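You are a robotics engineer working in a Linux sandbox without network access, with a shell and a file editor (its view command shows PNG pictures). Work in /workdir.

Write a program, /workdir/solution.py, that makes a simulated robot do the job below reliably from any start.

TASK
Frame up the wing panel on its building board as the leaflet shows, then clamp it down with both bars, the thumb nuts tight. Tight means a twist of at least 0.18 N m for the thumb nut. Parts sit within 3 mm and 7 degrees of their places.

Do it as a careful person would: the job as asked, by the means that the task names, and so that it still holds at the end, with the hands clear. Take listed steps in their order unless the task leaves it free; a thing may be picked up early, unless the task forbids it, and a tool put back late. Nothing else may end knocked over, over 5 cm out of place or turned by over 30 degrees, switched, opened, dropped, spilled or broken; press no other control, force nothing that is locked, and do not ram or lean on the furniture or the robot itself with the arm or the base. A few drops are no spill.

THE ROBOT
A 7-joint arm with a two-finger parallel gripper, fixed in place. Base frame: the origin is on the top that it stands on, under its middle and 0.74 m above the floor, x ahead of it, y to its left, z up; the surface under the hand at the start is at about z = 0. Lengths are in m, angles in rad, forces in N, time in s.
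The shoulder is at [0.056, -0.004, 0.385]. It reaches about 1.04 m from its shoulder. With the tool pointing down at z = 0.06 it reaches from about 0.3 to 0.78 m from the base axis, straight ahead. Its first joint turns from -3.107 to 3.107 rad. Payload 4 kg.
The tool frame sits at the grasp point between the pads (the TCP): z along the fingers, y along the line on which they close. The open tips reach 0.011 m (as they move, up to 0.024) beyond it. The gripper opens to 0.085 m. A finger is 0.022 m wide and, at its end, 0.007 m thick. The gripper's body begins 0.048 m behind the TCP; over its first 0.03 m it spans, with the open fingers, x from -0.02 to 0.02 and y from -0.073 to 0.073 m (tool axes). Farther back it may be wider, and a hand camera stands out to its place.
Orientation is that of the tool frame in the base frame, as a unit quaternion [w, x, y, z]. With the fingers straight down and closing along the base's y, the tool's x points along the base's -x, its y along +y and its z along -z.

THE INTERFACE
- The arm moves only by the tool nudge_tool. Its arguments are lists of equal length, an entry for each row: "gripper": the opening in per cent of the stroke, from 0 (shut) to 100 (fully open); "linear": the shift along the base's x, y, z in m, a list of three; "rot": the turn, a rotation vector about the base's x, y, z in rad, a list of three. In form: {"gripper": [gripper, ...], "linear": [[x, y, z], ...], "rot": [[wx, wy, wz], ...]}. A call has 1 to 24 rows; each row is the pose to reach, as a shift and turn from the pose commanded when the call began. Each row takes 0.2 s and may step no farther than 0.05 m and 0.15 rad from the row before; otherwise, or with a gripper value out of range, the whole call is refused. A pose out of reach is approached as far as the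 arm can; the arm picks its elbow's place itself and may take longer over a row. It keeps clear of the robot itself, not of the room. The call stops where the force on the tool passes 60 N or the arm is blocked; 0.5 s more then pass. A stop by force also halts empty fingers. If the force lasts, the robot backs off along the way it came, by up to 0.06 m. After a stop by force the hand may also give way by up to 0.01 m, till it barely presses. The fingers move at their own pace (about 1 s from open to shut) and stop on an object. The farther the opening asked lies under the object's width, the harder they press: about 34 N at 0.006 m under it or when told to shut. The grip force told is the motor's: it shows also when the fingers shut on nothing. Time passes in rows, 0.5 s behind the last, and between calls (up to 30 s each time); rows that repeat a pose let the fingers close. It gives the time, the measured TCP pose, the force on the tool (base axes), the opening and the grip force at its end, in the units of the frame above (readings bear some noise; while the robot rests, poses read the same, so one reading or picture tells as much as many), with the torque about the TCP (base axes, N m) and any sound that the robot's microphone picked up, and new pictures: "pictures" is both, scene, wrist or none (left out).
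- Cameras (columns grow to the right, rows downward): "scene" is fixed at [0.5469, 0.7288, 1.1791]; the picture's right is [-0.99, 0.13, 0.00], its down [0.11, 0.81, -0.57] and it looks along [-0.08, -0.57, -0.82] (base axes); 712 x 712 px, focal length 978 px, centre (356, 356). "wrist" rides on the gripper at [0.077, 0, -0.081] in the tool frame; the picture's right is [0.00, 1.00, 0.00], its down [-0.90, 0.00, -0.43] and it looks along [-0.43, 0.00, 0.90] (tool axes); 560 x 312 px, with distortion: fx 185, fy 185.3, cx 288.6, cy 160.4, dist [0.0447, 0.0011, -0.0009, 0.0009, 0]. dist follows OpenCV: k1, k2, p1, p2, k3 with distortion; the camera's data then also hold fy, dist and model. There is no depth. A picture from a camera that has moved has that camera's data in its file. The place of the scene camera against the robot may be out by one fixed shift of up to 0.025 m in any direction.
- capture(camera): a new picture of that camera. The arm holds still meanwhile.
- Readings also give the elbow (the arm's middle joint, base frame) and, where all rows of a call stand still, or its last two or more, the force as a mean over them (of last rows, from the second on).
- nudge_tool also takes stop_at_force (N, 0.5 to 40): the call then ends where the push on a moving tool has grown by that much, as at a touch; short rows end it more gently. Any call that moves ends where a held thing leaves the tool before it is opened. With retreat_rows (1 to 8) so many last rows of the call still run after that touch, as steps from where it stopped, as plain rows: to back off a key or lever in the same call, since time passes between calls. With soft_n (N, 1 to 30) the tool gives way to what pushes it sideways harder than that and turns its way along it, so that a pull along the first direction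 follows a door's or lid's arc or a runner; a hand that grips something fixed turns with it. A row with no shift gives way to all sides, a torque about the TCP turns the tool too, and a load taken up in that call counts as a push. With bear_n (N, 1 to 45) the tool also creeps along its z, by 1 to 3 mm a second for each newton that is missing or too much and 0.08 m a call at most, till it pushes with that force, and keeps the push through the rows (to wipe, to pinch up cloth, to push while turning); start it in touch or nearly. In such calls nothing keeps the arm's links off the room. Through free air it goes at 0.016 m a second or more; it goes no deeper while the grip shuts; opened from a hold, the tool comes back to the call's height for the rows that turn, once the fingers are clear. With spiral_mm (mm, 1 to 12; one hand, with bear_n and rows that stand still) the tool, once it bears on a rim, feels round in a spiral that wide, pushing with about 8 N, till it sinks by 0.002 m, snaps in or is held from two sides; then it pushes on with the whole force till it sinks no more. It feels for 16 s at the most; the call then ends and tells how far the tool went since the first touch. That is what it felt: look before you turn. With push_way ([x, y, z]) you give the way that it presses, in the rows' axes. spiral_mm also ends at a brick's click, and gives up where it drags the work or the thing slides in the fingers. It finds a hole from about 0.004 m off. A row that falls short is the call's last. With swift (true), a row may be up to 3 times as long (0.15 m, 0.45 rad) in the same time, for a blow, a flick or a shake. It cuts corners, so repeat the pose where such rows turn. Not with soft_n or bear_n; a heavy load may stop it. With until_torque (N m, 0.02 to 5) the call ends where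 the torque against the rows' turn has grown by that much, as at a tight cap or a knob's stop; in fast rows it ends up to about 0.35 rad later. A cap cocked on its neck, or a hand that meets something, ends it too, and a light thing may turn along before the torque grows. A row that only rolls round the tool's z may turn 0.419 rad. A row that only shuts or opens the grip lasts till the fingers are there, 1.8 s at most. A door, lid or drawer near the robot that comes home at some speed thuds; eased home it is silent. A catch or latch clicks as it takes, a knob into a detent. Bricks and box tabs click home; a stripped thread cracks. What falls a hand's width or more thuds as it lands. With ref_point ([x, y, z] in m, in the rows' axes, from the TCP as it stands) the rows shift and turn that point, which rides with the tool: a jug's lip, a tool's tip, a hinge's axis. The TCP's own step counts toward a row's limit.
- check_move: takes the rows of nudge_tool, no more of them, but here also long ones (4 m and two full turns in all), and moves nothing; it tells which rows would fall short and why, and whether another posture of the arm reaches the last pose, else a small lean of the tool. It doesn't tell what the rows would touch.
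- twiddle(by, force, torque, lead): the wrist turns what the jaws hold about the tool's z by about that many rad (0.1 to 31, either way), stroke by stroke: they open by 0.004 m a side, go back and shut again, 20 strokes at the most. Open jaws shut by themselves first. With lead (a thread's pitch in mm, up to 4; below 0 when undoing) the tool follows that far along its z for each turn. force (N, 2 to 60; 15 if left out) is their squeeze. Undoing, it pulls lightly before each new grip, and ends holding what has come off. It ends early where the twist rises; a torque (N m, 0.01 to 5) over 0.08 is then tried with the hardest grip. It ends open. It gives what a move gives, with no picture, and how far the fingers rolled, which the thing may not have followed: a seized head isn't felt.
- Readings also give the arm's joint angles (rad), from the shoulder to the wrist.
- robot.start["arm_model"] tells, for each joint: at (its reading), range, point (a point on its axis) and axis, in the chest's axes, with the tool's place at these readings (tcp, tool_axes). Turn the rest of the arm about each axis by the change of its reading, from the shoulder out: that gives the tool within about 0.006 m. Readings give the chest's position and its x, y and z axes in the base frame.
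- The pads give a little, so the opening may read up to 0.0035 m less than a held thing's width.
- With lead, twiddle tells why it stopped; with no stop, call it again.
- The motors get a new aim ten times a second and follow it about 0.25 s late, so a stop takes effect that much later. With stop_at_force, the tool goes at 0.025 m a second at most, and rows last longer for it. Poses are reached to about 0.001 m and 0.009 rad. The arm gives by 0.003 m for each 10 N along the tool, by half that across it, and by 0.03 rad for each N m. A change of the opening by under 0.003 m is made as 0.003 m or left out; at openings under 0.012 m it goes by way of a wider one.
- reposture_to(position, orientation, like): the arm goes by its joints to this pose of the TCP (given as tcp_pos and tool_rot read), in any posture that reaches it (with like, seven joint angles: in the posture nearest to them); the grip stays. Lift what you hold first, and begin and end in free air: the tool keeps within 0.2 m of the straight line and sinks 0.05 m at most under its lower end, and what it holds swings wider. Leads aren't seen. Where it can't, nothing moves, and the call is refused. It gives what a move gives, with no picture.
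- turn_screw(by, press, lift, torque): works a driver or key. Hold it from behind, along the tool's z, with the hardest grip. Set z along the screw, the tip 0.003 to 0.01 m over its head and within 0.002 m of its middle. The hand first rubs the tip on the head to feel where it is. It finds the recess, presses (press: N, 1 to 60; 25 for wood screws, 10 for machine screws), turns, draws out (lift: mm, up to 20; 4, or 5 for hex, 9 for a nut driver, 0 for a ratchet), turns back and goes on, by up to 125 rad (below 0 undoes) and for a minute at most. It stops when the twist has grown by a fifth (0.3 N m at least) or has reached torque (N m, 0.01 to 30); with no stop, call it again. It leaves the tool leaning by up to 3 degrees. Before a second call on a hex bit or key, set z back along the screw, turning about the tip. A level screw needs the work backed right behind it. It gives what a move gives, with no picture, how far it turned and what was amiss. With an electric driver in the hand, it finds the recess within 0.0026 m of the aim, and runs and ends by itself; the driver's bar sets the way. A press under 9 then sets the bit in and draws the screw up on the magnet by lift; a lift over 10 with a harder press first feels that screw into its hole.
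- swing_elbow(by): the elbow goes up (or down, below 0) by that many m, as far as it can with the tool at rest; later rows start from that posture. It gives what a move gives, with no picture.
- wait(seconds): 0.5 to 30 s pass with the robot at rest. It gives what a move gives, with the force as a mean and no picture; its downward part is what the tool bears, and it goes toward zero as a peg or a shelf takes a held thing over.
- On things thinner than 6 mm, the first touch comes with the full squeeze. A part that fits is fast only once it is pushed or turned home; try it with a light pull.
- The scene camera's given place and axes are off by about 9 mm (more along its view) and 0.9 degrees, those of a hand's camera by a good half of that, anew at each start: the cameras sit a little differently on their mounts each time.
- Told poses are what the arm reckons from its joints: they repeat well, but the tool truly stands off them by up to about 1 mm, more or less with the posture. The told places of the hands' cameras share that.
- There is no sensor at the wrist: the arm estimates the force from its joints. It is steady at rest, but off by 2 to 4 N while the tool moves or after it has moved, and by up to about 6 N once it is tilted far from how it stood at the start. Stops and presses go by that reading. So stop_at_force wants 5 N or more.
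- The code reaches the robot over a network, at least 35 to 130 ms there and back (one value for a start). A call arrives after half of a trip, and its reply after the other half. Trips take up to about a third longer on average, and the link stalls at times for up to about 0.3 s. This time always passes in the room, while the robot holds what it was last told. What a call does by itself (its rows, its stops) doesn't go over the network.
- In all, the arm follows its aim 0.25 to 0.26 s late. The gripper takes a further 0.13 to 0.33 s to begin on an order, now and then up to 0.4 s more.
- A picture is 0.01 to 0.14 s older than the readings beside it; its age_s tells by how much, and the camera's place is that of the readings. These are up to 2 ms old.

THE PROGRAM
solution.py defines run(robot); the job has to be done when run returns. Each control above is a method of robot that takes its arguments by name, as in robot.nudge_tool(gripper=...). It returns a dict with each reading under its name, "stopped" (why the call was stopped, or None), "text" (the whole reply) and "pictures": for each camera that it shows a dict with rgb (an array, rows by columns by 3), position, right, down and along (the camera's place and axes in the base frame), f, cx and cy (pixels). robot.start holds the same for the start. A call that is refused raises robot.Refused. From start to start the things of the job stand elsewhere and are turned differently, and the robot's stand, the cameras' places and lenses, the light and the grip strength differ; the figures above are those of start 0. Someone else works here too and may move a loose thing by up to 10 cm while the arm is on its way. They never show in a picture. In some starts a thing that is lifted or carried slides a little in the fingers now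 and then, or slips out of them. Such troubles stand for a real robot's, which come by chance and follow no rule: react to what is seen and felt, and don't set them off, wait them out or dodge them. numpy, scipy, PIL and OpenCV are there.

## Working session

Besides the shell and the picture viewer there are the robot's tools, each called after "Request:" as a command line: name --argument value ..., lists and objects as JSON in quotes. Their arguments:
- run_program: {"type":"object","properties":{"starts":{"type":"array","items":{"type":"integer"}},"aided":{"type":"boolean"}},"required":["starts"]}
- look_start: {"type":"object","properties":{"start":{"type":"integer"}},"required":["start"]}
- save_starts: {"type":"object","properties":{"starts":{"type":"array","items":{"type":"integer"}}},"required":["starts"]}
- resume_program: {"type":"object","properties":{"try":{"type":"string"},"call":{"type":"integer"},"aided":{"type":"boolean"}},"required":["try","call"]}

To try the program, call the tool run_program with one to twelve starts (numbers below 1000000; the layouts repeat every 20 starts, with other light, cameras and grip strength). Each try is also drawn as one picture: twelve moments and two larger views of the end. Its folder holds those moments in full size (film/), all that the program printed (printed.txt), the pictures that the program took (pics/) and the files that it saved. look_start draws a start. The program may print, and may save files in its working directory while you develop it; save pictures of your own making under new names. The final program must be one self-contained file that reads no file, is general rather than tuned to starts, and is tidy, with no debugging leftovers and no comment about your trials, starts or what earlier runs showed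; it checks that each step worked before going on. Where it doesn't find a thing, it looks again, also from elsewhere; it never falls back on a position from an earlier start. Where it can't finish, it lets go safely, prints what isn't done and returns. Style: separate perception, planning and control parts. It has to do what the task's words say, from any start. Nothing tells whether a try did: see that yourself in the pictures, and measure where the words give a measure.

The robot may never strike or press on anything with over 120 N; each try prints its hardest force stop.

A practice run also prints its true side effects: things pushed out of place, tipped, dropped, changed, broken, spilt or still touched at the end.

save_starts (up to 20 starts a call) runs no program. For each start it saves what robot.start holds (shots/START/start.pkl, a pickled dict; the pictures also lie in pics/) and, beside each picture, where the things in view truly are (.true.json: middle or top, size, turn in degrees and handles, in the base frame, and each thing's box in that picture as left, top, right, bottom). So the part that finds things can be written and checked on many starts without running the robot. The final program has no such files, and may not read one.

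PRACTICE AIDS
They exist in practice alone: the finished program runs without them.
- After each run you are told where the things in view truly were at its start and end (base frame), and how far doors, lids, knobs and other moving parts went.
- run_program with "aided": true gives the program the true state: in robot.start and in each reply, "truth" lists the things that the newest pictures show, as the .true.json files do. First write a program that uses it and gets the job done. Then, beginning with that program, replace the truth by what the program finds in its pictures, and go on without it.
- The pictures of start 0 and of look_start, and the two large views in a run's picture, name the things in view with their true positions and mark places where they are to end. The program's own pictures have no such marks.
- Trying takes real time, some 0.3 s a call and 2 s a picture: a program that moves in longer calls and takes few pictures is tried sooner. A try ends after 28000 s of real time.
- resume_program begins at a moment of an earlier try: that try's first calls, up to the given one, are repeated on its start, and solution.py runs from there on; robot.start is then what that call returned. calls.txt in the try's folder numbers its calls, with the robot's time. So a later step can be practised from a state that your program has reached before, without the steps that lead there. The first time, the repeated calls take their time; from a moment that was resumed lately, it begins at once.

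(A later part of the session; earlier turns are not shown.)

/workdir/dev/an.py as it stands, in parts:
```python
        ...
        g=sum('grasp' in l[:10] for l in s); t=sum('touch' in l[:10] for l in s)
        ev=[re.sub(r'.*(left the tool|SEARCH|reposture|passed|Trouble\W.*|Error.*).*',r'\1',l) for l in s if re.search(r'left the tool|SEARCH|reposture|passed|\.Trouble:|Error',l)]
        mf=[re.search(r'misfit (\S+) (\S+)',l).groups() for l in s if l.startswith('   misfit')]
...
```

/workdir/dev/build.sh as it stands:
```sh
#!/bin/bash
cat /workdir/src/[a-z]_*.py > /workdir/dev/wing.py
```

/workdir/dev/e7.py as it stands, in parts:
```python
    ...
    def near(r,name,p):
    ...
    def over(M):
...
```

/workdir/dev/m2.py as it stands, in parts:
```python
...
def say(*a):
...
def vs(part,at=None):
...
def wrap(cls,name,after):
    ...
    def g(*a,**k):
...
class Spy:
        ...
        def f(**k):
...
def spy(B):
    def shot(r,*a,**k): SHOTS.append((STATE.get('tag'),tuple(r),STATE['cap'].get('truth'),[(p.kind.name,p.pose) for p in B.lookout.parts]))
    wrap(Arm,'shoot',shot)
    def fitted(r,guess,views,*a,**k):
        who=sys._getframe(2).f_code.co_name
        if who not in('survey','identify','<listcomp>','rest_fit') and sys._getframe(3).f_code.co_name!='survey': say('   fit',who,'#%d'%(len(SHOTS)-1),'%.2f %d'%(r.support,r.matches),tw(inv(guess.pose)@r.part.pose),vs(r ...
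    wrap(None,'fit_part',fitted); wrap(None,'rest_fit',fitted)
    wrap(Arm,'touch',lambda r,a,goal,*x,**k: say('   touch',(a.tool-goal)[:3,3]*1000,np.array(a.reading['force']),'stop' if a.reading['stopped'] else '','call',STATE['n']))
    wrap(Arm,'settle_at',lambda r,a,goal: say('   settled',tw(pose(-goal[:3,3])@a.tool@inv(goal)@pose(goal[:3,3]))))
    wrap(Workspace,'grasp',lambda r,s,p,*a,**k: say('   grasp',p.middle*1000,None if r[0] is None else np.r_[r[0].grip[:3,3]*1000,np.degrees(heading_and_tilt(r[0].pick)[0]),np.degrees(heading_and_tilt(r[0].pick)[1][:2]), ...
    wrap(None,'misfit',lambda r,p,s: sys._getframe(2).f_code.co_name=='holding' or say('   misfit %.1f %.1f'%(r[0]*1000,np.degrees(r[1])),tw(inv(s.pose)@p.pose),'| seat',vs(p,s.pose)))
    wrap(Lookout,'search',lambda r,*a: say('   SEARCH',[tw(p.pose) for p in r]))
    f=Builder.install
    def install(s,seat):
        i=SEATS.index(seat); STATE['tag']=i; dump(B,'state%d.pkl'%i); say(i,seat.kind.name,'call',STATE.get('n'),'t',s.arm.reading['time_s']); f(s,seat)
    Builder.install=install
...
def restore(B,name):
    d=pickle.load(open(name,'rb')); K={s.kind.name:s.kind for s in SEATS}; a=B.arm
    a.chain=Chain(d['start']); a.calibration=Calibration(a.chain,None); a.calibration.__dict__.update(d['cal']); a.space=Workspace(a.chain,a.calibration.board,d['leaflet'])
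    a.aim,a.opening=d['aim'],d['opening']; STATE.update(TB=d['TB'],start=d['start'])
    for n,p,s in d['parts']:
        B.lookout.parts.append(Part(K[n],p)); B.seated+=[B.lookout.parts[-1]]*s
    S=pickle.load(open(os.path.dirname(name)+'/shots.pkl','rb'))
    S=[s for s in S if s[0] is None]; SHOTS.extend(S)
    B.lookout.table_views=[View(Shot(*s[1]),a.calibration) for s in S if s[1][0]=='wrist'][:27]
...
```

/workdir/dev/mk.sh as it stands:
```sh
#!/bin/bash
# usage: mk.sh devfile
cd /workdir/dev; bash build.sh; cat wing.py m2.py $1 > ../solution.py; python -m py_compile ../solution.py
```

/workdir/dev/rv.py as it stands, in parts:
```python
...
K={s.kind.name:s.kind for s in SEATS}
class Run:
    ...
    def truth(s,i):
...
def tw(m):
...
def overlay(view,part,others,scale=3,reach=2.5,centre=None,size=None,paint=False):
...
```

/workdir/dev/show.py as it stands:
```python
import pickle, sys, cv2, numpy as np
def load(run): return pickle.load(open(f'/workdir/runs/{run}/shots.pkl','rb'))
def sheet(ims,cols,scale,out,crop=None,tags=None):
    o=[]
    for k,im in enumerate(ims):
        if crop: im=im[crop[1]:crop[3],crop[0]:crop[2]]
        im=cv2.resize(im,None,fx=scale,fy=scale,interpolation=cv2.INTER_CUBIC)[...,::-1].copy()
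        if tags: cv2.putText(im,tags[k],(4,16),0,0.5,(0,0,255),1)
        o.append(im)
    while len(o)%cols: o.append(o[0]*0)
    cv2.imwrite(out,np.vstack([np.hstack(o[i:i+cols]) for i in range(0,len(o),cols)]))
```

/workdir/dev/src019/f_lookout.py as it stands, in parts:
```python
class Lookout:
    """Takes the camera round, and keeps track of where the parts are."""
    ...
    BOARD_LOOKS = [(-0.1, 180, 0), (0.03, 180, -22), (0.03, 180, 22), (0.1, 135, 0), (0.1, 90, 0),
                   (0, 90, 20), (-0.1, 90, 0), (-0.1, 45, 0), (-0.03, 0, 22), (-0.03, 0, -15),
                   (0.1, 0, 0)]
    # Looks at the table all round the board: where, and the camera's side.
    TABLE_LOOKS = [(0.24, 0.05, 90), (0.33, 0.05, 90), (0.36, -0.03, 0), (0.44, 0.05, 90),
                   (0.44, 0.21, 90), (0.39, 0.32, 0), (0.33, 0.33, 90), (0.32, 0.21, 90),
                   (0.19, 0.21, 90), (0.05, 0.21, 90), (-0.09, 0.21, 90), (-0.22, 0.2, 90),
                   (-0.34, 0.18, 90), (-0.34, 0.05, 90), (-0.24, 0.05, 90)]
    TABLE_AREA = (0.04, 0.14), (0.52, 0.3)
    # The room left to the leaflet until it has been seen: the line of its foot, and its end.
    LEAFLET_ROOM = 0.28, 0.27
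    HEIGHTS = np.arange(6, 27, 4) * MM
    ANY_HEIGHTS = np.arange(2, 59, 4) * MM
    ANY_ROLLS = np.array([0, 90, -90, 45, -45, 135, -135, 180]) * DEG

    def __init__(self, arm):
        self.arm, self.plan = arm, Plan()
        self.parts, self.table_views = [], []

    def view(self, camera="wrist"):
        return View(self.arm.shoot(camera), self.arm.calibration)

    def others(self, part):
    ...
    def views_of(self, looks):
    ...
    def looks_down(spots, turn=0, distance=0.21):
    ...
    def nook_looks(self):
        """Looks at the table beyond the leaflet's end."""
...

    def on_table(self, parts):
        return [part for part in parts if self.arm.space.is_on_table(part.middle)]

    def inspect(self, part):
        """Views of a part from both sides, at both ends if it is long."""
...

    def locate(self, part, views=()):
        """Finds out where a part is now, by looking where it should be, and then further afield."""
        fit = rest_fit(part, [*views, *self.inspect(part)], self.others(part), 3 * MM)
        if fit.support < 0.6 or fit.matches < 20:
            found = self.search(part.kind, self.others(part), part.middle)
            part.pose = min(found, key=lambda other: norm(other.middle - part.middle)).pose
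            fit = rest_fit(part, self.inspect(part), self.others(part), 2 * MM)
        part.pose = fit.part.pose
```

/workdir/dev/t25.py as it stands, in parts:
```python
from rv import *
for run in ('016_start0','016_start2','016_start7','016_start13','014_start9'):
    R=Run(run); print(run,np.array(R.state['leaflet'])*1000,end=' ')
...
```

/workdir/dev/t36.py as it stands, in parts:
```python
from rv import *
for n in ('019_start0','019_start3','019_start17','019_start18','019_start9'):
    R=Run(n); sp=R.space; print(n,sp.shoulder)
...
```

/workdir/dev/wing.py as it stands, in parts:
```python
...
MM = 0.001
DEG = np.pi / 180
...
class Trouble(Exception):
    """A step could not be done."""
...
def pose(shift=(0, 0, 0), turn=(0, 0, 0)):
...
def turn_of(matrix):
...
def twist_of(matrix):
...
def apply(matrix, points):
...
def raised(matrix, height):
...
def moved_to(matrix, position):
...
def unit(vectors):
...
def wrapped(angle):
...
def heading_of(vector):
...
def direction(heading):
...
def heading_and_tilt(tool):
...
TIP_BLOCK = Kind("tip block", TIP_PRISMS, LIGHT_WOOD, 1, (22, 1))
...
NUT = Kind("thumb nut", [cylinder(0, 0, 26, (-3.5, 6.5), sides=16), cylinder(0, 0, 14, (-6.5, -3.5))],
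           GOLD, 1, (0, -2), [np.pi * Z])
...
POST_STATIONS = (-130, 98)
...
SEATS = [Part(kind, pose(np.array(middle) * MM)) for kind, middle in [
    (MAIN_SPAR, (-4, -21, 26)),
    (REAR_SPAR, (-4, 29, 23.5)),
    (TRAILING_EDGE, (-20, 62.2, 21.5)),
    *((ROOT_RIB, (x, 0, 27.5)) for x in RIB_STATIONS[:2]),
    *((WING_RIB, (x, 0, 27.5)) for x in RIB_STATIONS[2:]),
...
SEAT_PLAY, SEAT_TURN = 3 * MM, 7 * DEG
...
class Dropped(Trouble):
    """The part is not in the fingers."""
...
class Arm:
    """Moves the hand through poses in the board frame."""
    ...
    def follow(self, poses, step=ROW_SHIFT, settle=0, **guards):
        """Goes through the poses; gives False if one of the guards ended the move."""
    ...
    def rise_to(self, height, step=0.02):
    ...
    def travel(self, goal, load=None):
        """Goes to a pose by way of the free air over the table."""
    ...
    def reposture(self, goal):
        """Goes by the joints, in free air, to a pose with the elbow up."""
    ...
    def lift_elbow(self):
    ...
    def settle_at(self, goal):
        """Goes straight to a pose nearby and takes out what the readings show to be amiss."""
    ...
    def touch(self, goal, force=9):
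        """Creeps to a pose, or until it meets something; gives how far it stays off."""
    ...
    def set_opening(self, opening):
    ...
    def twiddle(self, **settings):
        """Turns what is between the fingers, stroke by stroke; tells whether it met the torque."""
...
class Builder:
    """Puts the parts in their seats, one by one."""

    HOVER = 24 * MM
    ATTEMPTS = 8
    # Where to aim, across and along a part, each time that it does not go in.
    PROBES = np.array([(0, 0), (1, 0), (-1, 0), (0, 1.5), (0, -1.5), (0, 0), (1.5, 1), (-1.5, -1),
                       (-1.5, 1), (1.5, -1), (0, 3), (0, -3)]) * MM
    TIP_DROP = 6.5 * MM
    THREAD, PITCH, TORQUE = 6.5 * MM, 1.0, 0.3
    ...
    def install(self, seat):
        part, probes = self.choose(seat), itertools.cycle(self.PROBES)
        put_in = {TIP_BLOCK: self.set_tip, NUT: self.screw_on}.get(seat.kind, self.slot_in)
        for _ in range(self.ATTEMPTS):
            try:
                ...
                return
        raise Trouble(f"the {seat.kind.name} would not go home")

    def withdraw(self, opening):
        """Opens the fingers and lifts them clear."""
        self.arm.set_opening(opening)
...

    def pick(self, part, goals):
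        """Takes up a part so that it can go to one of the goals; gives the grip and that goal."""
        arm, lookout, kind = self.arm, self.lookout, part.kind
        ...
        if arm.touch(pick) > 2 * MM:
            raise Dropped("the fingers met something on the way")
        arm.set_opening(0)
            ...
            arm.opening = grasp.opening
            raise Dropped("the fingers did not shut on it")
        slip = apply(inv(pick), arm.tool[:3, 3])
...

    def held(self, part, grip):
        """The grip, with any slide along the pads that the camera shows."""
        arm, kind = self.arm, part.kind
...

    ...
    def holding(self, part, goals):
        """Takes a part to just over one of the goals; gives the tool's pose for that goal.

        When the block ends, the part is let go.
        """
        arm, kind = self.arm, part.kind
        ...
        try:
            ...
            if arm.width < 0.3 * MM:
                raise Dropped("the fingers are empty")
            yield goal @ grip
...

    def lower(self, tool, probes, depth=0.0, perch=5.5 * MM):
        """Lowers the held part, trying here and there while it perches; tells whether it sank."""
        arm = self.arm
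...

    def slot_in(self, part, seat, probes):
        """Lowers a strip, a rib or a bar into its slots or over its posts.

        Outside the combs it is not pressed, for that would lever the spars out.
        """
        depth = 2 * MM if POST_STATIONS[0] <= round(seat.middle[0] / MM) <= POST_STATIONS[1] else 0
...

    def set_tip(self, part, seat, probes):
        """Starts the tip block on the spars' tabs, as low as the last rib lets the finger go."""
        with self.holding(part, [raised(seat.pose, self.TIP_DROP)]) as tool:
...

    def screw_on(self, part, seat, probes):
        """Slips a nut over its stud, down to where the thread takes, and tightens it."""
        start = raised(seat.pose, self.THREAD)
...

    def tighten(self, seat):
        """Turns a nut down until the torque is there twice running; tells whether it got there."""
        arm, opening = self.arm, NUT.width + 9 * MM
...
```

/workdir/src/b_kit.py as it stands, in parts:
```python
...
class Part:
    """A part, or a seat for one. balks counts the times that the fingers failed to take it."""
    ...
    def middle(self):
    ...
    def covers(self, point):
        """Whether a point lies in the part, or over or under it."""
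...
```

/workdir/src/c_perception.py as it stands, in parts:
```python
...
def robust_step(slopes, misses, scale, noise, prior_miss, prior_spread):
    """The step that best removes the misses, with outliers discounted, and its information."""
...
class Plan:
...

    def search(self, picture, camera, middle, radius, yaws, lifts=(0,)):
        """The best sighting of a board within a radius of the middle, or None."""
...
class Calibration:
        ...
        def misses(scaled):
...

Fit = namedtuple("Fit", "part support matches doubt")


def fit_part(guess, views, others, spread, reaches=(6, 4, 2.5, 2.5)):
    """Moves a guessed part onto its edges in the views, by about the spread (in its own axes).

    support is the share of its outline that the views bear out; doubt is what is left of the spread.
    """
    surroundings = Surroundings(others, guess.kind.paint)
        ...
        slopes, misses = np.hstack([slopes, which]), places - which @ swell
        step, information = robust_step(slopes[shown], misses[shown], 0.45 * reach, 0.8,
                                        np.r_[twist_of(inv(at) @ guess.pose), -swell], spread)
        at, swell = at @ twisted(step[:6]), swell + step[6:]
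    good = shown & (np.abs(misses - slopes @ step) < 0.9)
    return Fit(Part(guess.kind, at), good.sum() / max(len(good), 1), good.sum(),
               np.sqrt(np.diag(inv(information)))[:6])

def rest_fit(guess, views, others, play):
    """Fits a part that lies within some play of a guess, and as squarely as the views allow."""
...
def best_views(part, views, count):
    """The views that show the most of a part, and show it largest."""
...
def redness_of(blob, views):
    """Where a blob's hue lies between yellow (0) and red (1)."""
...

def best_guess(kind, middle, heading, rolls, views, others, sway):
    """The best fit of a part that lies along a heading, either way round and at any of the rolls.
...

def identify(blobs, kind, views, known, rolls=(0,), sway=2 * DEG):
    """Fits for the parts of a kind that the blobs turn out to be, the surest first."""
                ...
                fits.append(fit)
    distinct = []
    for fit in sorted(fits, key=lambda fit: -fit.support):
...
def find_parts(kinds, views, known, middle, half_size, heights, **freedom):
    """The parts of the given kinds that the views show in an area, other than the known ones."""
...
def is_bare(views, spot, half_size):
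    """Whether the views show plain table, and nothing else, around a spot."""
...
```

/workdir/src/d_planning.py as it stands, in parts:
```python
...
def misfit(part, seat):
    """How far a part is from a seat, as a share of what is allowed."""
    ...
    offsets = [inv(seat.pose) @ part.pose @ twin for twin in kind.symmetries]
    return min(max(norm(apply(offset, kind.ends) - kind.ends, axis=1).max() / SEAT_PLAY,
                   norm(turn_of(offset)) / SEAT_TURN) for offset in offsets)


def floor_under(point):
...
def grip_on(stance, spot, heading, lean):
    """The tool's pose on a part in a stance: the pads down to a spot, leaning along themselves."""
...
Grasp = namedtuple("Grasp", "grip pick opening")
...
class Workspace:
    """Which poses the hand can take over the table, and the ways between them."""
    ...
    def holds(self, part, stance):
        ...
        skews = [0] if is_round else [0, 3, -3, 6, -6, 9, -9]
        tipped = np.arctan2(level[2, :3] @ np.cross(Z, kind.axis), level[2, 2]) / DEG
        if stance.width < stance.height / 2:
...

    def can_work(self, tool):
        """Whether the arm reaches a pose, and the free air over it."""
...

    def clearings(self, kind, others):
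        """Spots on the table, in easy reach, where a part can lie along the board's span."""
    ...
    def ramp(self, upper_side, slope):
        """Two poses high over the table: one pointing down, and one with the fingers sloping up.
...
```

```bash
cd /workdir; python - <<'EOF'
p='src/d_planning.py'; s=open(p).read()
s=s.replace('''    return min(max(norm(apply(offset, kind.ends) - kind.ends, axis=1).max() / SEAT_PLAY,
                   norm(turn_of(offset)) / SEAT_TURN) for offset in offsets)
''','''    return min(max(norm(apply(offset, kind.ends) - kind.ends, axis=1).max() / SEAT_PLAY,
                   norm(offset[:3, 3]) / (0.75 * SEAT_PLAY), norm(turn_of(offset)) / SEAT_TURN)
               for offset in offsets)
''')
open(p,'w').write(s)

p='src/c_perception.py'; s=open(p).read()
s=s.replace('''def identify(blobs''','''def refit(part, views, others):
    """Fits a part about where it was thought to be, even if it has rolled over or slid there."""
    kind, fit = part.kind, rest_fit(part, views, others, 3 * MM)
    if fit.support < 0.8:
        along = fit.part.pose[:3, kind.along]
        rival = max((best_guess(kind, fit.part.middle + shift * MM * along, heading_of(along), ROLLS,
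                                views, others, SWAY) for shift in (0, -7, 7)), key=worth_of)
        rival = rest_fit(rival.part, views, others, 2 * MM)
        fit = rival if worth_of(rival) > worth_of(fit) + 0.1 else fit
    at = max((fit.part.pose @ twin for twin in kind.symmetries), key=lambda at: round(at[2, 2]))
    return fit._replace(part=Part(kind, at))


def identify(blobs''')
s=s.replace('''Fit = namedtuple("Fit", "part support matches doubt")
''','''Fit = namedtuple("Fit", "part support matches")
# How a fallen part may lie: its rolls about its long axis, and how far it may be off level.
ROLLS, SWAY = np.array([0, 90, -90, 45, -45, 135, -135, 180]) * DEG, 12 * DEG


def worth_of(fit):
    """A fit's support, discounted if it rests on few points."""
    return fit.support * min(fit.matches / 25, 1)
''')
s=s.replace('''    support is the share of its outline that the views bear out; doubt is what is left of the spread.
''','''    The fit's support is the share of the outline that the views bear out.
''')
s=s.replace('''        step, information = robust_step(slopes[shown], misses[shown], 0.45 * reach, 0.8,
                                        np.r_[twist_of(inv(at) @ guess.pose), -swell], spread)''','''        step, _ = robust_step(slopes[shown], misses[shown], 0.45 * reach, 0.8,
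                              np.r_[twist_of(inv(at) @ guess.pose), -swell], spread)''')
s=s.replace('''good.sum() / max(len(good), 1), good.sum(),
               np.sqrt(np.diag(inv(information)))[:6])''','''good.sum() / max(len(good), 1), good.sum())''')
open(p,'w').write(s)

p='src/f_lookout.py'; s=open(p).read()
s=s.replace('''    ANY_ROLLS = np.array([0, 90, -90, 45, -45, 135, -135, 180]) * DEG
''','''    CONVINCING = 0.65
''')
a=s.index('    def search('); b=s.index('    def on_table')
s=s[:a]+'''    def sightings(self, kind, known, near, views):
        """What looks like parts of a kind, other than the known ones: near a spot, then all over."""
        def found_in(middle, half_size):
            return self.on_table(find_parts([kind], views, known, middle, half_size,
                                            self.ANY_HEIGHTS, rolls=ROLLS, sway=SWAY))

        views = list(views)
        for radius in (0.05, 0.13):
            spots = [near + radius * direction(angle * DEG) for angle in (0, 90, 180, 270)]
            views += self.views_of(self.looks_down((x, y, 90) for x, y, _ in spots))
            yield from found_in(near[:2], (0.34, 0.26))
        for turn, distance in ((0, 0.21), (45, 0.26)):
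            spots = self.nook_looks() + self.TABLE_LOOKS + self.NEAR_SIDE_LOOKS
            views += self.views_of(self.looks_down(spots, turn, distance))
            yield from found_in(*self.SEARCH_AREA)

    def search(self, kind, known, near, views=()):
        """Finds a part of a kind that is not among the known ones."""
        for sighting in self.sightings(kind, known, near, views):
            fit = refit(sighting, self.inspect(sighting), known)
            if worth_of(fit) > self.CONVINCING:
                return fit.part
        raise Trouble(f"no {kind.name} was found")

'''+s[b:]
s=s.replace('''    TABLE_AREA = (0.04, 0.14), (0.52, 0.3)
''','''    NEAR_SIDE_LOOKS = [(x, -0.08, 90) for x in (-0.5, -0.3, -0.1, 0.1, 0.3, 0.5)]
    TABLE_AREA, SEARCH_AREA = ((0.04, 0.14), (0.52, 0.3)), ((0, 0.07), (0.68, 0.37))
''')
a=s.index('    def locate(')
s=s[:a]+'''    def locate(self, part, views=()):
        """Finds out where a part is now, by looking where it should be, and then further afield."""
        views, others = [*views, *self.inspect(part)], self.others(part)
        fit = refit(part, views, others)
        if worth_of(fit) > self.CONVINCING:
            part.pose = fit.part.pose
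        else:
            part.pose = self.search(part.kind, others, part.middle, views).pose

    def clearing(self, part):
        """A bare spot on the table where a part can be laid."""
        for spot in self.arm.space.clearings(part.kind, self.others(part)):
            if is_bare(self.table_views, spot, (part.kind.length / 2 + 15 * MM, 35 * MM)):
                return spot
        raise Trouble(f"there is no room to lay the {part.kind.name} down")

'''
open(p,'w').write(s)
EOF
cat > src/g_builder.py <<'EOF'

class Builder:
    """Puts the parts in their seats, one by one."""

    HOVER = 24 * MM
    ATTEMPTS = 14
    # Where to aim, across and along a part, each time that it does not go in.
    PROBES = np.array([(0, 0), (1, 0), (-1, 0), (0, 1.5), (0, -1.5), (0, 0), (1.5, 1), (-1.5, -1),
                       (-1.5, 1), (1.5, -1), (0, 3), (0, -3)]) * MM
    TIP_DROP = 6.5 * MM
    THREAD, PITCH, TORQUE = 6.5 * MM, 1.0, 0.3

    def __init__(self, robot):
        self.arm = Arm(robot)
        self.lookout = Lookout(self.arm)
        self.seated = []

    def build(self, seats):
        for seat in seats:
            self.install(seat)

    def choose(self, seat):
        """The loose part of the seat's kind that comes first: on the frame, upright, or near."""
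        lookout = self.lookout
        loose = [p for p in lookout.parts if p.kind is seat.kind and p not in self.seated]
        if not loose:
            loose = [lookout.search(seat.kind, lookout.parts, seat.middle)]
            lookout.parts += loose
        return min(loose, key=lambda part: (not floor_under(part.middle), part.pose[2, 2] < 0.9,
                                            norm(part.middle - seat.middle)))

    def install(self, seat):
        probes = itertools.cycle(self.PROBES)
        put_in = {TIP_BLOCK: self.set_tip, NUT: self.screw_on}.get(seat.kind, self.slot_in)
        for _ in range(self.ATTEMPTS):
            part = self.choose(seat)
            try:
                try:
                    put_in(part, seat, probes)
                except NoGrasp:
                    self.rearrange(part)
            except Dropped:
                self.withdraw(self.arm.opening)
            self.lookout.locate(part, [self.lookout.view()])
            if misfit(part, seat) < 1:
                part.pose = seat.pose
                self.seated.append(part)
                return
        raise Trouble(f"the {seat.kind.name} would not go home")

    def withdraw(self, opening):
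        """Opens the fingers and lifts them clear."""
        self.arm.set_opening(opening)
        self.arm.rise_to(Workspace.TRAVEL_HEIGHT)

    def pick(self, part, stance, goals):
        """Takes up a part so that it can go to one of the goals; gives the grip and that goal."""
        arm, lookout, kind = self.arm, self.lookout, part.kind
        grasp, goal = arm.space.grasp(part, stance, lookout.others(part), goals)
        arm.lift_elbow()
        arm.opening = grasp.opening
        arm.travel(grasp.pick @ pose(-0.03 * Z))
        spread = np.r_[[2 * MM] * 2, 0.3 * MM, [0.2 * DEG] * 2, 2 * MM / max(kind.length, 0.1)]
        spread[kind.along] /= 1 if kind.length < 0.2 else 20
        spread = np.abs(spread.reshape(2, 3) @ stance.turn[:3, :3].T).ravel()
        fit = fit_part(part, [lookout.view()], lookout.others(part), spread)
        if fit.support < 0.5 or fit.matches < 10:
            raise Dropped("it is not where it was")
        pick = fit.part.pose @ inv(part.pose) @ grasp.pick
        part.pose = fit.part.pose
        part.balks += 1
        arm.settle_at(pick @ pose(-0.02 * Z))
        if arm.touch(pick) > 2 * MM:
            raise Dropped("the fingers met something on the way")
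        arm.set_opening(0)
        if not max(stance.width - 4.5 * MM, 0.3 * MM) < arm.width < stance.width + 2 * MM:
            arm.opening = grasp.opening
            raise Dropped("the fingers did not shut on it")
        part.balks = 0
        slip = apply(inv(pick), arm.tool[:3, 3])
        return grasp.grip @ pose((slip[0], 0, slip[2])), goal

    def held(self, part, grip):
        """The grip, with any slide along the pads that the camera shows."""
        arm, kind = self.arm, part.kind
        part.pose = arm.tool @ inv(grip)
        spread = np.array([0.1 * MM] * 3 + [0.02 * DEG] * 3)
        spread[kind.along] = 3 * MM
        if kind is NUT:
            spread[kind.across] = 3 * MM
        fit = fit_part(part, [self.lookout.view()], self.lookout.others(part), spread, (9, 5, 2.5))
        return inv(fit.part.pose) @ arm.tool if fit.matches >= 10 else grip

    @contextlib.contextmanager
    def holding(self, part, goals):
        """Takes a part to just over one of the goals; gives the tool's pose for that goal.

        When the block ends, the part is let go.
        """
        arm, kind = self.arm, part.kind
        grip, goal = self.pick(part, kind.upright, goals)
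        try:
            if kind.length < 0.2:
                aside = -10 * MM * np.sign(goal[0, 3]) * X
                arm.travel(pose(aside + 45 * MM * Z) @ goal @ grip, Part(kind, inv(grip)))
                grip = self.held(part, grip)
            else:
                arm.travel(raised(goal @ grip, self.HOVER), Part(kind, inv(grip)))
            if arm.width < 0.3 * MM:
                raise Dropped("the fingers are empty")
            yield goal @ grip
        finally:
            part.pose = arm.tool @ inv(grip)
        self.withdraw(kind.width + 7 * MM)
        if misfit(part, Part(kind, goal)) < 1.5:
            part.pose = goal

    def lower(self, tool, probes, depth=0.0, perch=5.5 * MM):
        """Lowers the held part, trying here and there while it perches; tells whether it sank."""
        arm = self.arm
        along = direction(heading_and_tilt(tool)[0])
        for across_by, along_by in itertools.islice(probes, 5):
            aim = pose(across_by * np.cross(Z, along) + along_by * along) @ tool
            arm.rise_to(aim[2, 3] + self.HOVER - MM, step=8 * MM)
            arm.settle_at(raised(aim, self.HOVER))
            arm.touch(raised(aim, -depth), 12)
            if arm.tool[2, 3] < aim[2, 3] + perch:
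                return True
        return False

    def slot_in(self, part, seat, probes):
        """Lowers a strip, a rib or a bar into its slots or over its posts.

        Outside the combs it is not pressed, for that would lever the spars out.
        """
        depth = 2 * MM if POST_STATIONS[0] <= round(seat.middle[0] / MM) <= POST_STATIONS[1] else 0
        with self.holding(part, [seat.pose @ twin for twin in part.kind.symmetries]) as tool:
            self.lower(tool, probes, depth)

    def set_tip(self, part, seat, probes):
        """Starts the tip block on the spars' tabs, as low as the last rib lets the finger go."""
        with self.holding(part, [raised(seat.pose, self.TIP_DROP)]) as tool:
            self.lower(tool, [next(probes) / 2])
        part.pose = seat.pose

    def screw_on(self, part, seat, probes):
        """Slips a nut over its stud, down to where the thread takes, and tightens it."""
        start = raised(seat.pose, self.THREAD)
        if norm((part.middle - seat.middle)[:2]) > 3 * MM or part.middle[2] > start[2, 3] + 3 * MM:
            goals = [start @ pose(turn=angle * Z) for angle in np.arange(0, 360, 30) * DEG]
            with self.holding(part, goals) as tool:
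                self.lower(tool, probes, perch=4 * MM)
        if self.tighten(seat):
            part.pose = seat.pose

    def tighten(self, seat):
        """Turns a nut down until the torque is there twice running; tells whether it got there."""
        arm, opening = self.arm, NUT.width + 9 * MM
        heading = heading_of(seat.middle - arm.space.shoulder)
        tool = seat.pose @ grip_on(NUT.upright, 0 * Z, heading, 0)
        arm.opening = opening
        arm.travel(raised(tool, self.HOVER))
        stops = []
        while stops[-2:] != [True, True] and len(stops) < 8 and arm.width > NUT.width / 2:
            arm.settle_at(tool)
            stops.append(arm.twiddle(by=15, lead=self.PITCH, torque=self.TORQUE,
                                     force=40 if any(stops) else 15))
        self.withdraw(opening)
        return stops[-2:] == [True, True]

    def rearrange(self, part):
        """Brings a part that has fallen badly a step nearer to standing upright in the open."""
        kind, stance = part.kind, part.stance
        level = pose(self.lookout.clearing(part) + stance.height / 2 * Z)
        goals = [level @ pose(turn=(kind.along * np.pi / 2 + yaw) * Z) @ inv(stance.turn)
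                 for yaw in (0, np.pi)]
        try:
            grip, goal = self.pick(part, stance, goals)
        except NoGrasp:
            self.drag(part)
            return
        arm, tool = self.arm, goal @ grip
        off_balance = abs((grip[:3, 3] - stance.hold) @ kind.axis)
        try:
            if stance is not kind.upright and off_balance < 5 * MM and tool[2, 2] < -0.99:
                side = 1 if grip[2, 1] > 0 else -1
                self.topple(Part(kind, inv(grip)), stance, side)
                turned = pose(turn=np.pi / 2 * unit(np.cross(side * tool[:3, 1], Z))) @ goal
                goal = moved_to(turned, np.r_[goal[:2, 3], stance.width / 2])
            arm.travel(raised(tool, self.HOVER), Part(kind, inv(grip)))
            arm.touch(raised(tool, -2 * MM), 6)
        finally:
            part.pose = arm.tool @ inv(grip)
        part.pose = goal
        for opening in (part.stance.width + 9 * MM, 0):
            arm.set_opening(opening)
        self.withdraw(part.stance.width + 12 * MM)

    def topple(self, load, stance, upper_side):
        """Turns the held part a quarter over, by letting it tip on the lower pad of a raised hand."""
        arm = self.arm
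        slope = max(np.arctan2(stance.height, stance.width) + 9 * DEG, 20 * DEG)
        down, sloping = arm.space.ramp(upper_side, slope)
        arm.travel(down, load)
        arm.reposture(sloping)
        for opening in (max(np.hypot(stance.width, stance.height) + 5 * MM, 14 * MM), 0):
            arm.set_opening(opening)
        arm.reposture(down)
        if arm.width < 0.3 * MM:
            raise Dropped("it slid off the pad")

    def drag(self, part):
        """Slides a part sideways under the fingertips, to where there is room to take it."""
        arm = self.arm
        tool, shift = arm.space.drag(part, self.lookout.others(part))
        arm.opening = 0.0
        arm.travel(raised(tool, self.HOVER))
        arm.touch(raised(tool, -3 * MM), 6)
        arm.follow([pose(shift) @ arm.tool], step=3 * MM, bear_n=6)
        part.pose = pose(shift) @ part.pose
        self.withdraw(12 * MM)
EOF
cd dev; bash build.sh; cat > t37.py <<'EOF'
from rv import *
import time
for n in ('019_start0','018_start10','014_start9','019_start3'):
    try: R=Run(n)
    except Exception as e: print(n,repr(e)); continue
    P=[Part(K[a],b) for a,b,c in R.state['parts']]; last=len(R.S)-1
    print(n,'shots',len(R.S),'calls',R.state.get('n'))
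    odd=[p for p in P if p.pose[2,2]<0.95]
    for p in odd:
        print('  ',p.kind.name,tw(p.pose))
        others=[q for q in P if q is not p]
        views=[R.view(i) for i in range(last-7,last+1)]
        views=best_views(p,views,5)
        t=time.time(); f=refit(p,views,others); print('   refit',tw(f.part.pose),f.support,f.matches,'%.1fs'%(time.time()-t),'stance',[s is f.part.stance for s in p.kind.stances].index(True))
        print('   truth',sorted([x for x in R.truth(last)],key=lambda x:norm(x[1]/1000-p.middle))[0])
        p.pose=f.part.pose
        seat=[s for s in SEATS if s.kind is p.kind][-1]
        t=time.time()
        try: g,goal=R.space.grasp(p,p.kind.upright,others,[raised(seat.pose,0.0065*(p.kind is TIP_BLOCK))]); print('   upright grasp',tw(g.grip),np.degrees(heading_and_tilt(g.pick)[1]),g.opening)
        except NoGrasp: print('   no upright grasp')
        print('   %.1fs'%(time.time()-t)); t=time.time()
        TV=[R.view(i) for i in range(27)]
        spot=None
        for k,sp in enumerate(R.space.clearings(p.kind,others)):
            if is_bare(TV,sp,(p.kind.length/2+15*MM,35*MM)): spot=sp; break
        print('   clearing',spot,k,'%.1fs'%(time.time()-t)); t=time.time()
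        st=p.stance; level=pose(spot+st.height/2*Z)
        goals=[level@pose(turn=(p.kind.along*np.pi/2+yaw)*Z)@inv(st.turn) for yaw in (0,np.pi)]
        try: g,goal=R.space.grasp(p,st,others,goals); print('   grasp',tw(g.grip),np.degrees(heading_and_tilt(g.pick)[1]),g.opening)
        except NoGrasp:
            print('   no grasp'); tool,shift=R.space.drag(p,others); print('   drag',tool[:3,3]*1000,shift*1000)
        print('   %.1fs'%(time.time()-t))
EOF
python t37.py
```

```text
019_start0 shots 97 calls 313
   wing rib [251.22  26.6   15.62   0.02  90.    -0.03]
   refit [251.21  26.61  15.56   0.07  90.     0.02] 0.9505494505494505 346 0.1s stance 3
   truth ('wing rib', array([251.07,  26.73,  16.  ]), np.float64(7.0), 90)
   no upright grasp
   0.0s
   clearing [0.44 0.18 0.  ] 0 0.2s
   grasp [-21.98  -2.67  -0.    70.45  67.44  67.44] [-2.45  0.    0.  ] 0.03
   0.0s
018_start10 shots 46 calls 108
   main spar [ -9.29 176.3   19.44 -24.65  -0.03  -0.03]
   refit [ -2.06 176.26  18.91 -28.64  -0.08   0.06] 0.8353808353808354 340 1.9s stance 0
   truth ('main spar', array([ -2.08, 176.64,  20.  ]), np.float64(0.0), 34)
   no upright grasp
   8.1s
   clearing [-0.12 -0.17  0.  ] 0 0.2s
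   no grasp
   drag [ -2.09 184.93  52.79] [ 0.01 -8.    0.  ]
   8.1s
014_start9 shots 42 calls 112
   rear spar [ -5.98 187.03  16.08   1.58  93.19 152.4 ]
   refit [ -4.75 186.79  17.03   1.63  95.09 151.3 ] 0.7775330396475771 353 2.1s stance 3
   truth ('rear spar', array([ -4.3, 187.5,  18. ]), np.float64(-2.0), 90)
   no upright grasp
   0.0s
   clearing [-0.19 -0.17  0.  ] 0 0.1s
   grasp [-5.82 21.7  -0.   90.    0.    0.  ] [25.7  -0.55  0.  ] 0.018
   0.0s
019_start3 shots 144 calls 510
   tip block [205.8    5.41   9.08   0.49  89.99  -1.87]
   refit [214.53   4.86  14.33  -0.65  35.81  -1.39] 0.97953216374269 335 1.9s stance 0
   truth ('wing tip block', array([213.8,   5.1,  15. ]), np.float64(-2.000000000000014), 36)
   upright grasp [ -0.    23.79  24.44 124.72 124.72  -5.45] [-5.55 35.84  0.  ] 0.044
   0.0s
   clearing [-0.26 -0.13  0.  ] 6 0.3s
   grasp [ -0.    22.    23.57 127.28 127.28   0.  ] [-0.2  35.81  0.  ] 0.044
   0.0s
```

```bash
cd /workdir/dev; cat > t38.py <<'EOF'
from rv import *
R=Run('014_start9'); P=[Part(K[a],b) for a,b,c in R.state['parts']]; last=len(R.S)-1
p=[p for p in P if p.pose[2,2]<0.95][0]; others=[q for q in P if q is not p]
views=best_views(p,[R.view(i) for i in range(last-7,last+1)],5)
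print([v.eye*1000 for v in views])
for yaw in (0,180):
  for roll in (90,-90):
    g=Part(p.kind,pose(np.array([-4.3,187.5,18])*MM,(yaw-2)*DEG*Z)@pose(turn=roll*DEG*X))
    f=rest_fit(g,views,others,3*MM); print(yaw,roll,f.support,f.matches,tw(inv(g.pose)@f.part.pose))
    if yaw==0 and roll==90: g0=f.part
for sh in (0,-7,7):
    f=best_guess(p.kind,p.middle+sh*MM*X,0,ROLLS,views,others,SWAY); print(sh,f.support,f.matches,tw(f.part.pose))
sheet([overlay(v,g0,others,2) for v in views[:4]],2,1,'/workdir/v/a.png')
EOF
python t38.py
```

```text
[array([-54.76, 162.68, 220.88]), array([ -4.16, 212.94, 220.87]), array([-86.53, 185.52, 152.33]), array([ 45.81, 163.19, 221.08]), array([-173.94,  183.96,  239.73])]
0 90 0.8292682926829268 374 [ 0.27 -0.66  0.75 -0.    0.34  0.04]
0 -90 0.7583148558758315 342 [ 0.32  0.62 -0.75 -0.   -0.35 -0.05]
180 90 0.755939524838013 350 [ 0.1  -0.98 -0.73  0.    0.33 -0.07]
180 -90 0.7722342733188721 356 [ 0.16  0.82  0.76  0.   -0.36  0.  ]
0 0.8314855875831486 375 [ -4.07 186.74  17.32  87.16  -1.3   -1.29]
-7 0.7410714285714286 332 [ -9.01 186.85  17.46 113.86  -1.82  -0.86]
7 0.8300220750551877 376 [ -4.06 186.76  17.32  78.18  -1.16  -1.36]
```

View /workdir/v/a.png

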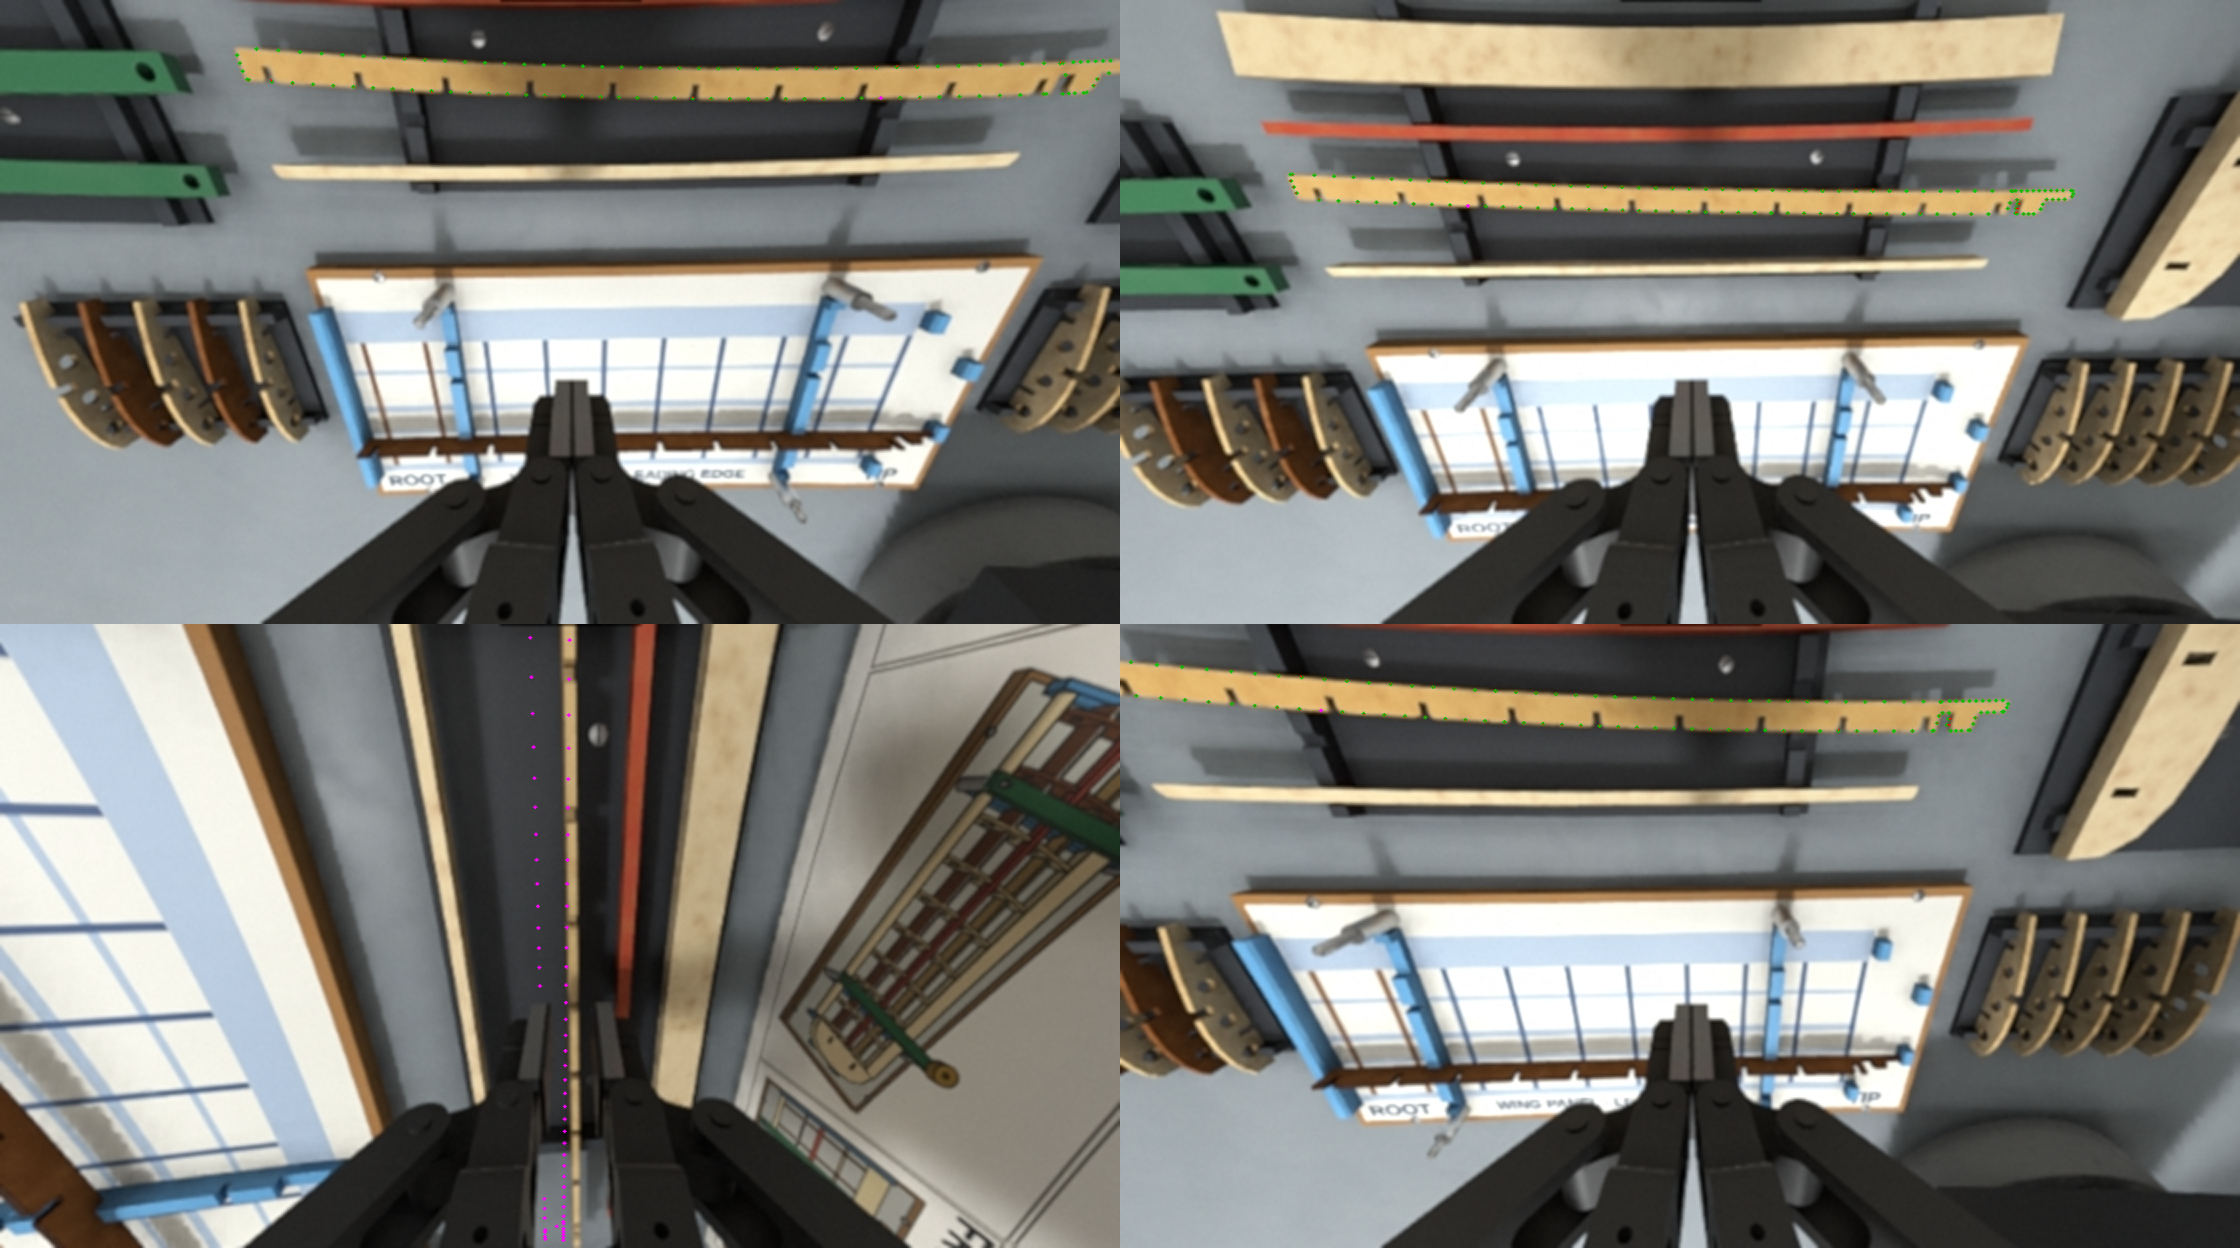

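```bash
cd /workdir; python - <<'EOF'
p='src/c_perception.py'; s=open(p).read()
a=s.index('def best_guess('); b=s.index('    distinct = []')
s=s[:a]+'''def best_guess(kind, middle, yaw, rolls, views, others, sway):
    """The best fit of a part at any of the rolls, at the yaw or (if clearly better) end for end."""
    spread = [6 * MM] * 3 + [sway, sway, 4 * DEG]
    guesses, fits = [], []
    for roll, flip in itertools.product(rolls, (0, np.pi)):
        guess = pose(middle, (yaw + flip) * Z) @ pose(turn=roll * kind.axis)
        if not any(np.allclose(guess, old @ twin) for old in guesses for twin in kind.symmetries):
            guesses.append(guess)
            fit = fit_part(Part(kind, guess), views, others, spread)
            fits.append((fit.support + 0.12 * (flip == 0) + 0.03 * (roll == 0), fit))
    return max(fits, key=lambda pair: pair[0])[1]


def refit(part, views, others):
    """Fits a part about where it was thought to be, even if it has rolled over or slid there."""
    kind, fit = part.kind, rest_fit(part, views, others, 3 * MM)
    upright = fit.part.stance is kind.upright
    if fit.support < 0.8 or not upright:
        along = fit.part.pose[:3, kind.along]
        yaw = heading_of(along) - heading_of(kind.axis)
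        rivals = [best_guess(kind, fit.part.middle + shift * along, yaw, ROLLS, views, others, SWAY)
                  for shift in (0, -7 * MM, 7 * MM)]
        rival = rest_fit(max(rivals, key=worth_of).part, views, others, 2 * MM)
        fit = rival if worth_of(rival) > worth_of(fit) + 0.1 * upright else fit
    at = max((fit.part.pose @ twin for twin in kind.symmetries), key=lambda at: round(at[2, 2]))
    return fit._replace(part=Part(kind, at))


def identify(blobs, kind, views, known, rolls=(0,), sway=2 * DEG):
    """Fits for the parts of a kind that the blobs turn out to be, the surest first."""
    widths = [kind.width * abs(np.cos(roll)) + kind.height * abs(np.sin(roll)) for roll in rolls]
    fits, tried = [], []
    for blob in sorted(blobs, key=lambda blob: abs(blob.length - kind.length - 3 * MM)):
        sure = [fit.part for fit in fits if fit.support > 0.8]
        if (abs(blob.length - kind.length) < 9 * MM + 0.01 * kind.length
                and min(widths) - 5 * MM < blob.width < max(widths) + 13 * MM
                and sum(norm((blob.middle - other)[:2]) < 9 * MM for other in tried) < 5
                and not any(part.covers(blob.middle) for part in sure)
                and kind.redness[0] < redness_of(blob, views) < kind.redness[1]):
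            tried.append(blob.middle)
            yaw = wrapped(2 * (blob.heading - heading_of(kind.axis))) / 2
            nearest = best_views(Part(kind, pose(blob.middle, yaw * Z)), views, 7)
            fit = best_guess(kind, blob.middle, yaw, rolls, nearest, known + sure, sway)
            if fit.support > 0.55 and fit.matches > 30:
                fits.append(fit)
'''+s[b:]
open(p,'w').write(s)

p='src/d_planning.py'; s=open(p).read()
a=s.index('        tipped = np.arctan2'); b=s.index('    def can_work')
s=s[:a]+'''        skews = [(skew, 0) for skew in skews]
        tipped = np.arctan2(level[2, :3] @ np.cross(Z, kind.axis), level[2, 2]) / DEG
        if stance.width < stance.height / 2:
            skews += itertools.product(-np.sign(tipped) * np.arange(15, min(abs(tipped), 35) + 4, 5),
                                       (0, stance.height / 3))
        favourite = (0, 0, 24, -24)[part.balks % 4]

        def cost(option):
            heading, lean, slide, (skew, _) = option
            return 4 * rolls[heading] + abs(lean) + abs(slide - favourite) + 6 * min(abs(skew), 12)

        options = itertools.product(headings, np.arange(-50, 51, 2.5), slides, skews)
        for heading, lean, slide, (skew, rise) in sorted(options, key=cost):
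            skewed = level @ pose(turn=skew * DEG * kind.axis)
            spot = stance.hold + slide * MM * kind.axis + rise * Z
            spot[2] += max(floor_under(part.middle) - 0.7 * MM - apply(skewed, spot)[2], 0)
            if abs(spot @ kind.axis) < kind.length / 3:
                grip = grip_on(stance, spot, heading, lean * DEG)
                width = stance.width + stance.height * np.sin(abs(skew) * DEG) * (abs(skew) > 9)
                yield Grasp(stance.turn @ grip, skewed @ grip, round(width, 3))

'''+s[b:]
open(p,'w').write(s)

p='dev/m2.py'; s=open(p).read()
s=s.replace("if who not in('survey','identify','<listcomp>','rest_fit') and","if who not in('survey','identify','<listcomp>','rest_fit','best_guess','refit') and")
s=s.replace("wrap(None,'fit_part',fitted); wrap(None,'rest_fit',fitted)","wrap(None,'fit_part',fitted); wrap(None,'refit',lambda r,g,*a: (fitted2(r,g)))")
s=s.replace("    wrap(None,'fit_part'","    def fitted2(r,g): say('   fit locate','#%d'%(len(SHOTS)-1),'%.2f %d'%(r.support,r.matches),tw(r.part.pose),'stance',[s is r.part.stance for s in g.kind.stances].index(True),vs(r.part))\n    wrap(None,'fit_part'",1)
s=s.replace("say('   misfit %.1f %.1f'%(r[0]*1000,np.degrees(r[1]))","say('   misfit %.1f x'%(r*3)")
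s=s.replace("say('   SEARCH',[tw(p.pose) for p in r]))","""say('   SEARCH',tw(r.pose)))
    wrap(Arm,'set_opening',lambda r,a,o: o==0 and say('   shut %.1f'%(a.width*1000)))
    wrap(Lookout,'clearing',lambda r,*a: say('   CLEARING',r*1000))
    wrap(Workspace,'drag',lambda r,*a: say('   DRAG',r[0][:3,3]*1000,r[1]*1000))
    wrap(Builder,'topple',lambda r,*a: say('   TOPPLED'))
    ini=Dropped.__init__
    def dropped(s,*a): ini(s,*a); say('   DROPPED',*a,'call',STATE.get('n'))
    Dropped.__init__=dropped""")
s=s.replace("for n,p,s in d['parts']:","B.arm.opening=round(B.arm.width,3)\n    for n,p,s in d['parts']:")
open(p,'w').write(s)
p='dev/an.py'; s=open(p).read()
s=s.replace("left the tool|SEARCH|reposture|passed|","DROPPED .{12}|SABOTAGE|SEARCH|DRAG|TOPPLED|CLEARING|passed|")
open(p,'w').write(s)
EOF
cd dev; bash build.sh; python t37.py; cat > d2.py <<'EOF'
RESUME={9:('014','end',1),10:('018','end',0),0:('019','end',11),3:('019','end',15)}
def DEV(B,first):
    for p in B.lookout.parts:
        if p.pose[2,2]<0.95: B.arm.opening=0.02; B.lookout.locate(p)
    B.build(SEATS[first:first+{0:1,1:1,11:2,15:1}[first]])
EOF
bash mk.sh d2.py; tail -3 ../runs/014_start9/calls.txt | cut -c1-150; tail -2 ../runs/018_start10/calls.txt | cut -c1-150
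```

```text
019_start0 shots 97 calls 313
   wing rib [251.22  26.6   15.62   0.02  90.    -0.03]
   refit [251.21  26.61  15.56   0.07  90.     0.02] 0.9505494505494505 346 1.9s stance 3
   truth ('wing rib', array([251.07,  26.73,  16.  ]), np.float64(7.0), 90)
   no upright grasp
   0.0s
   clearing [0.44 0.18 0.  ] 0 0.2s
   grasp [-21.98  -2.67  -0.    70.45  67.44  67.44] [-2.45  0.    0.  ] 0.03
   0.0s
018_start10 shots 46 calls 108
   main spar [ -9.29 176.3   19.44 -24.65  -0.03  -0.03]
   refit [ -2.06 176.26  18.91 -28.64  -0.08   0.06] 0.8353808353808354 340 2.1s stance 0
   truth ('main spar', array([ -2.08, 176.64,  20.  ]), np.float64(0.0), 34)
   upright grasp [  0.    -0.    23.43   0.   180.     0.  ] [ 1.36 -0.06  0.  ] 0.018
   2.7s
   clearing [-0.12 -0.17  0.  ] 0 0.2s
   grasp [  0.    -0.    23.43   0.   180.     0.  ] [ 1.36 -0.06  0.  ] 0.018
   2.7s
014_start9 shots 42 calls 112
   rear spar [ -5.98 187.03  16.08   1.58  93.19 152.4 ]
   refit [ -4.75 186.79  17.03   1.63  95.09 151.3 ] 0.7775330396475771 353 2.1s stance 3
   truth ('rear spar', array([ -4.3, 187.5,  18. ]), np.float64(-2.0), 90)
   no upright grasp
   0.0s
   clearing [-0.19 -0.17  0.  ] 0 0.1s
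   grasp [-5.82 21.7  -0.   90.    0.    0.  ] [25.7  -0.55  0.  ] 0.018
   0.0s
019_start3 shots 144 calls 510
   tip block [205.8    5.41   9.08   0.49  89.99  -1.87]
   refit [214.53   4.86  14.33  -0.65  35.81  -1.39] 0.97953216374269 335 1.8s stance 0
   truth ('wing tip block', array([213.8,   5.1,  15. ]), np.float64(-2.000000000000014), 36)
   upright grasp [ -0.    23.79  24.44 124.72 124.72  -5.45] [-5.55 35.84  0.  ] 0.044
   0.0s
   clearing [-0.26 -0.13  0.  ] 6 0.3s
   grasp [ -0.    22.    23.57 127.28 127.28   0.  ] [-0.2  35.81  0.  ] 0.044
   0.0s
110 176.4 s capture
111 177.8 s nudge_tool
112 177.9 s capture
107 181.3 s nudge_tool
108 181.3 s capture
```

```bash
cd /workdir/dev; sed -i 's/B.arm.opening=0.02; B.lookout.locate(p)/B.arm.opening=0.02; p.pose=pose(p.middle+0.01*Z); B.lookout.locate(p)/' d2.py; bash mk.sh d2.py && echo built
```

```text
built
```

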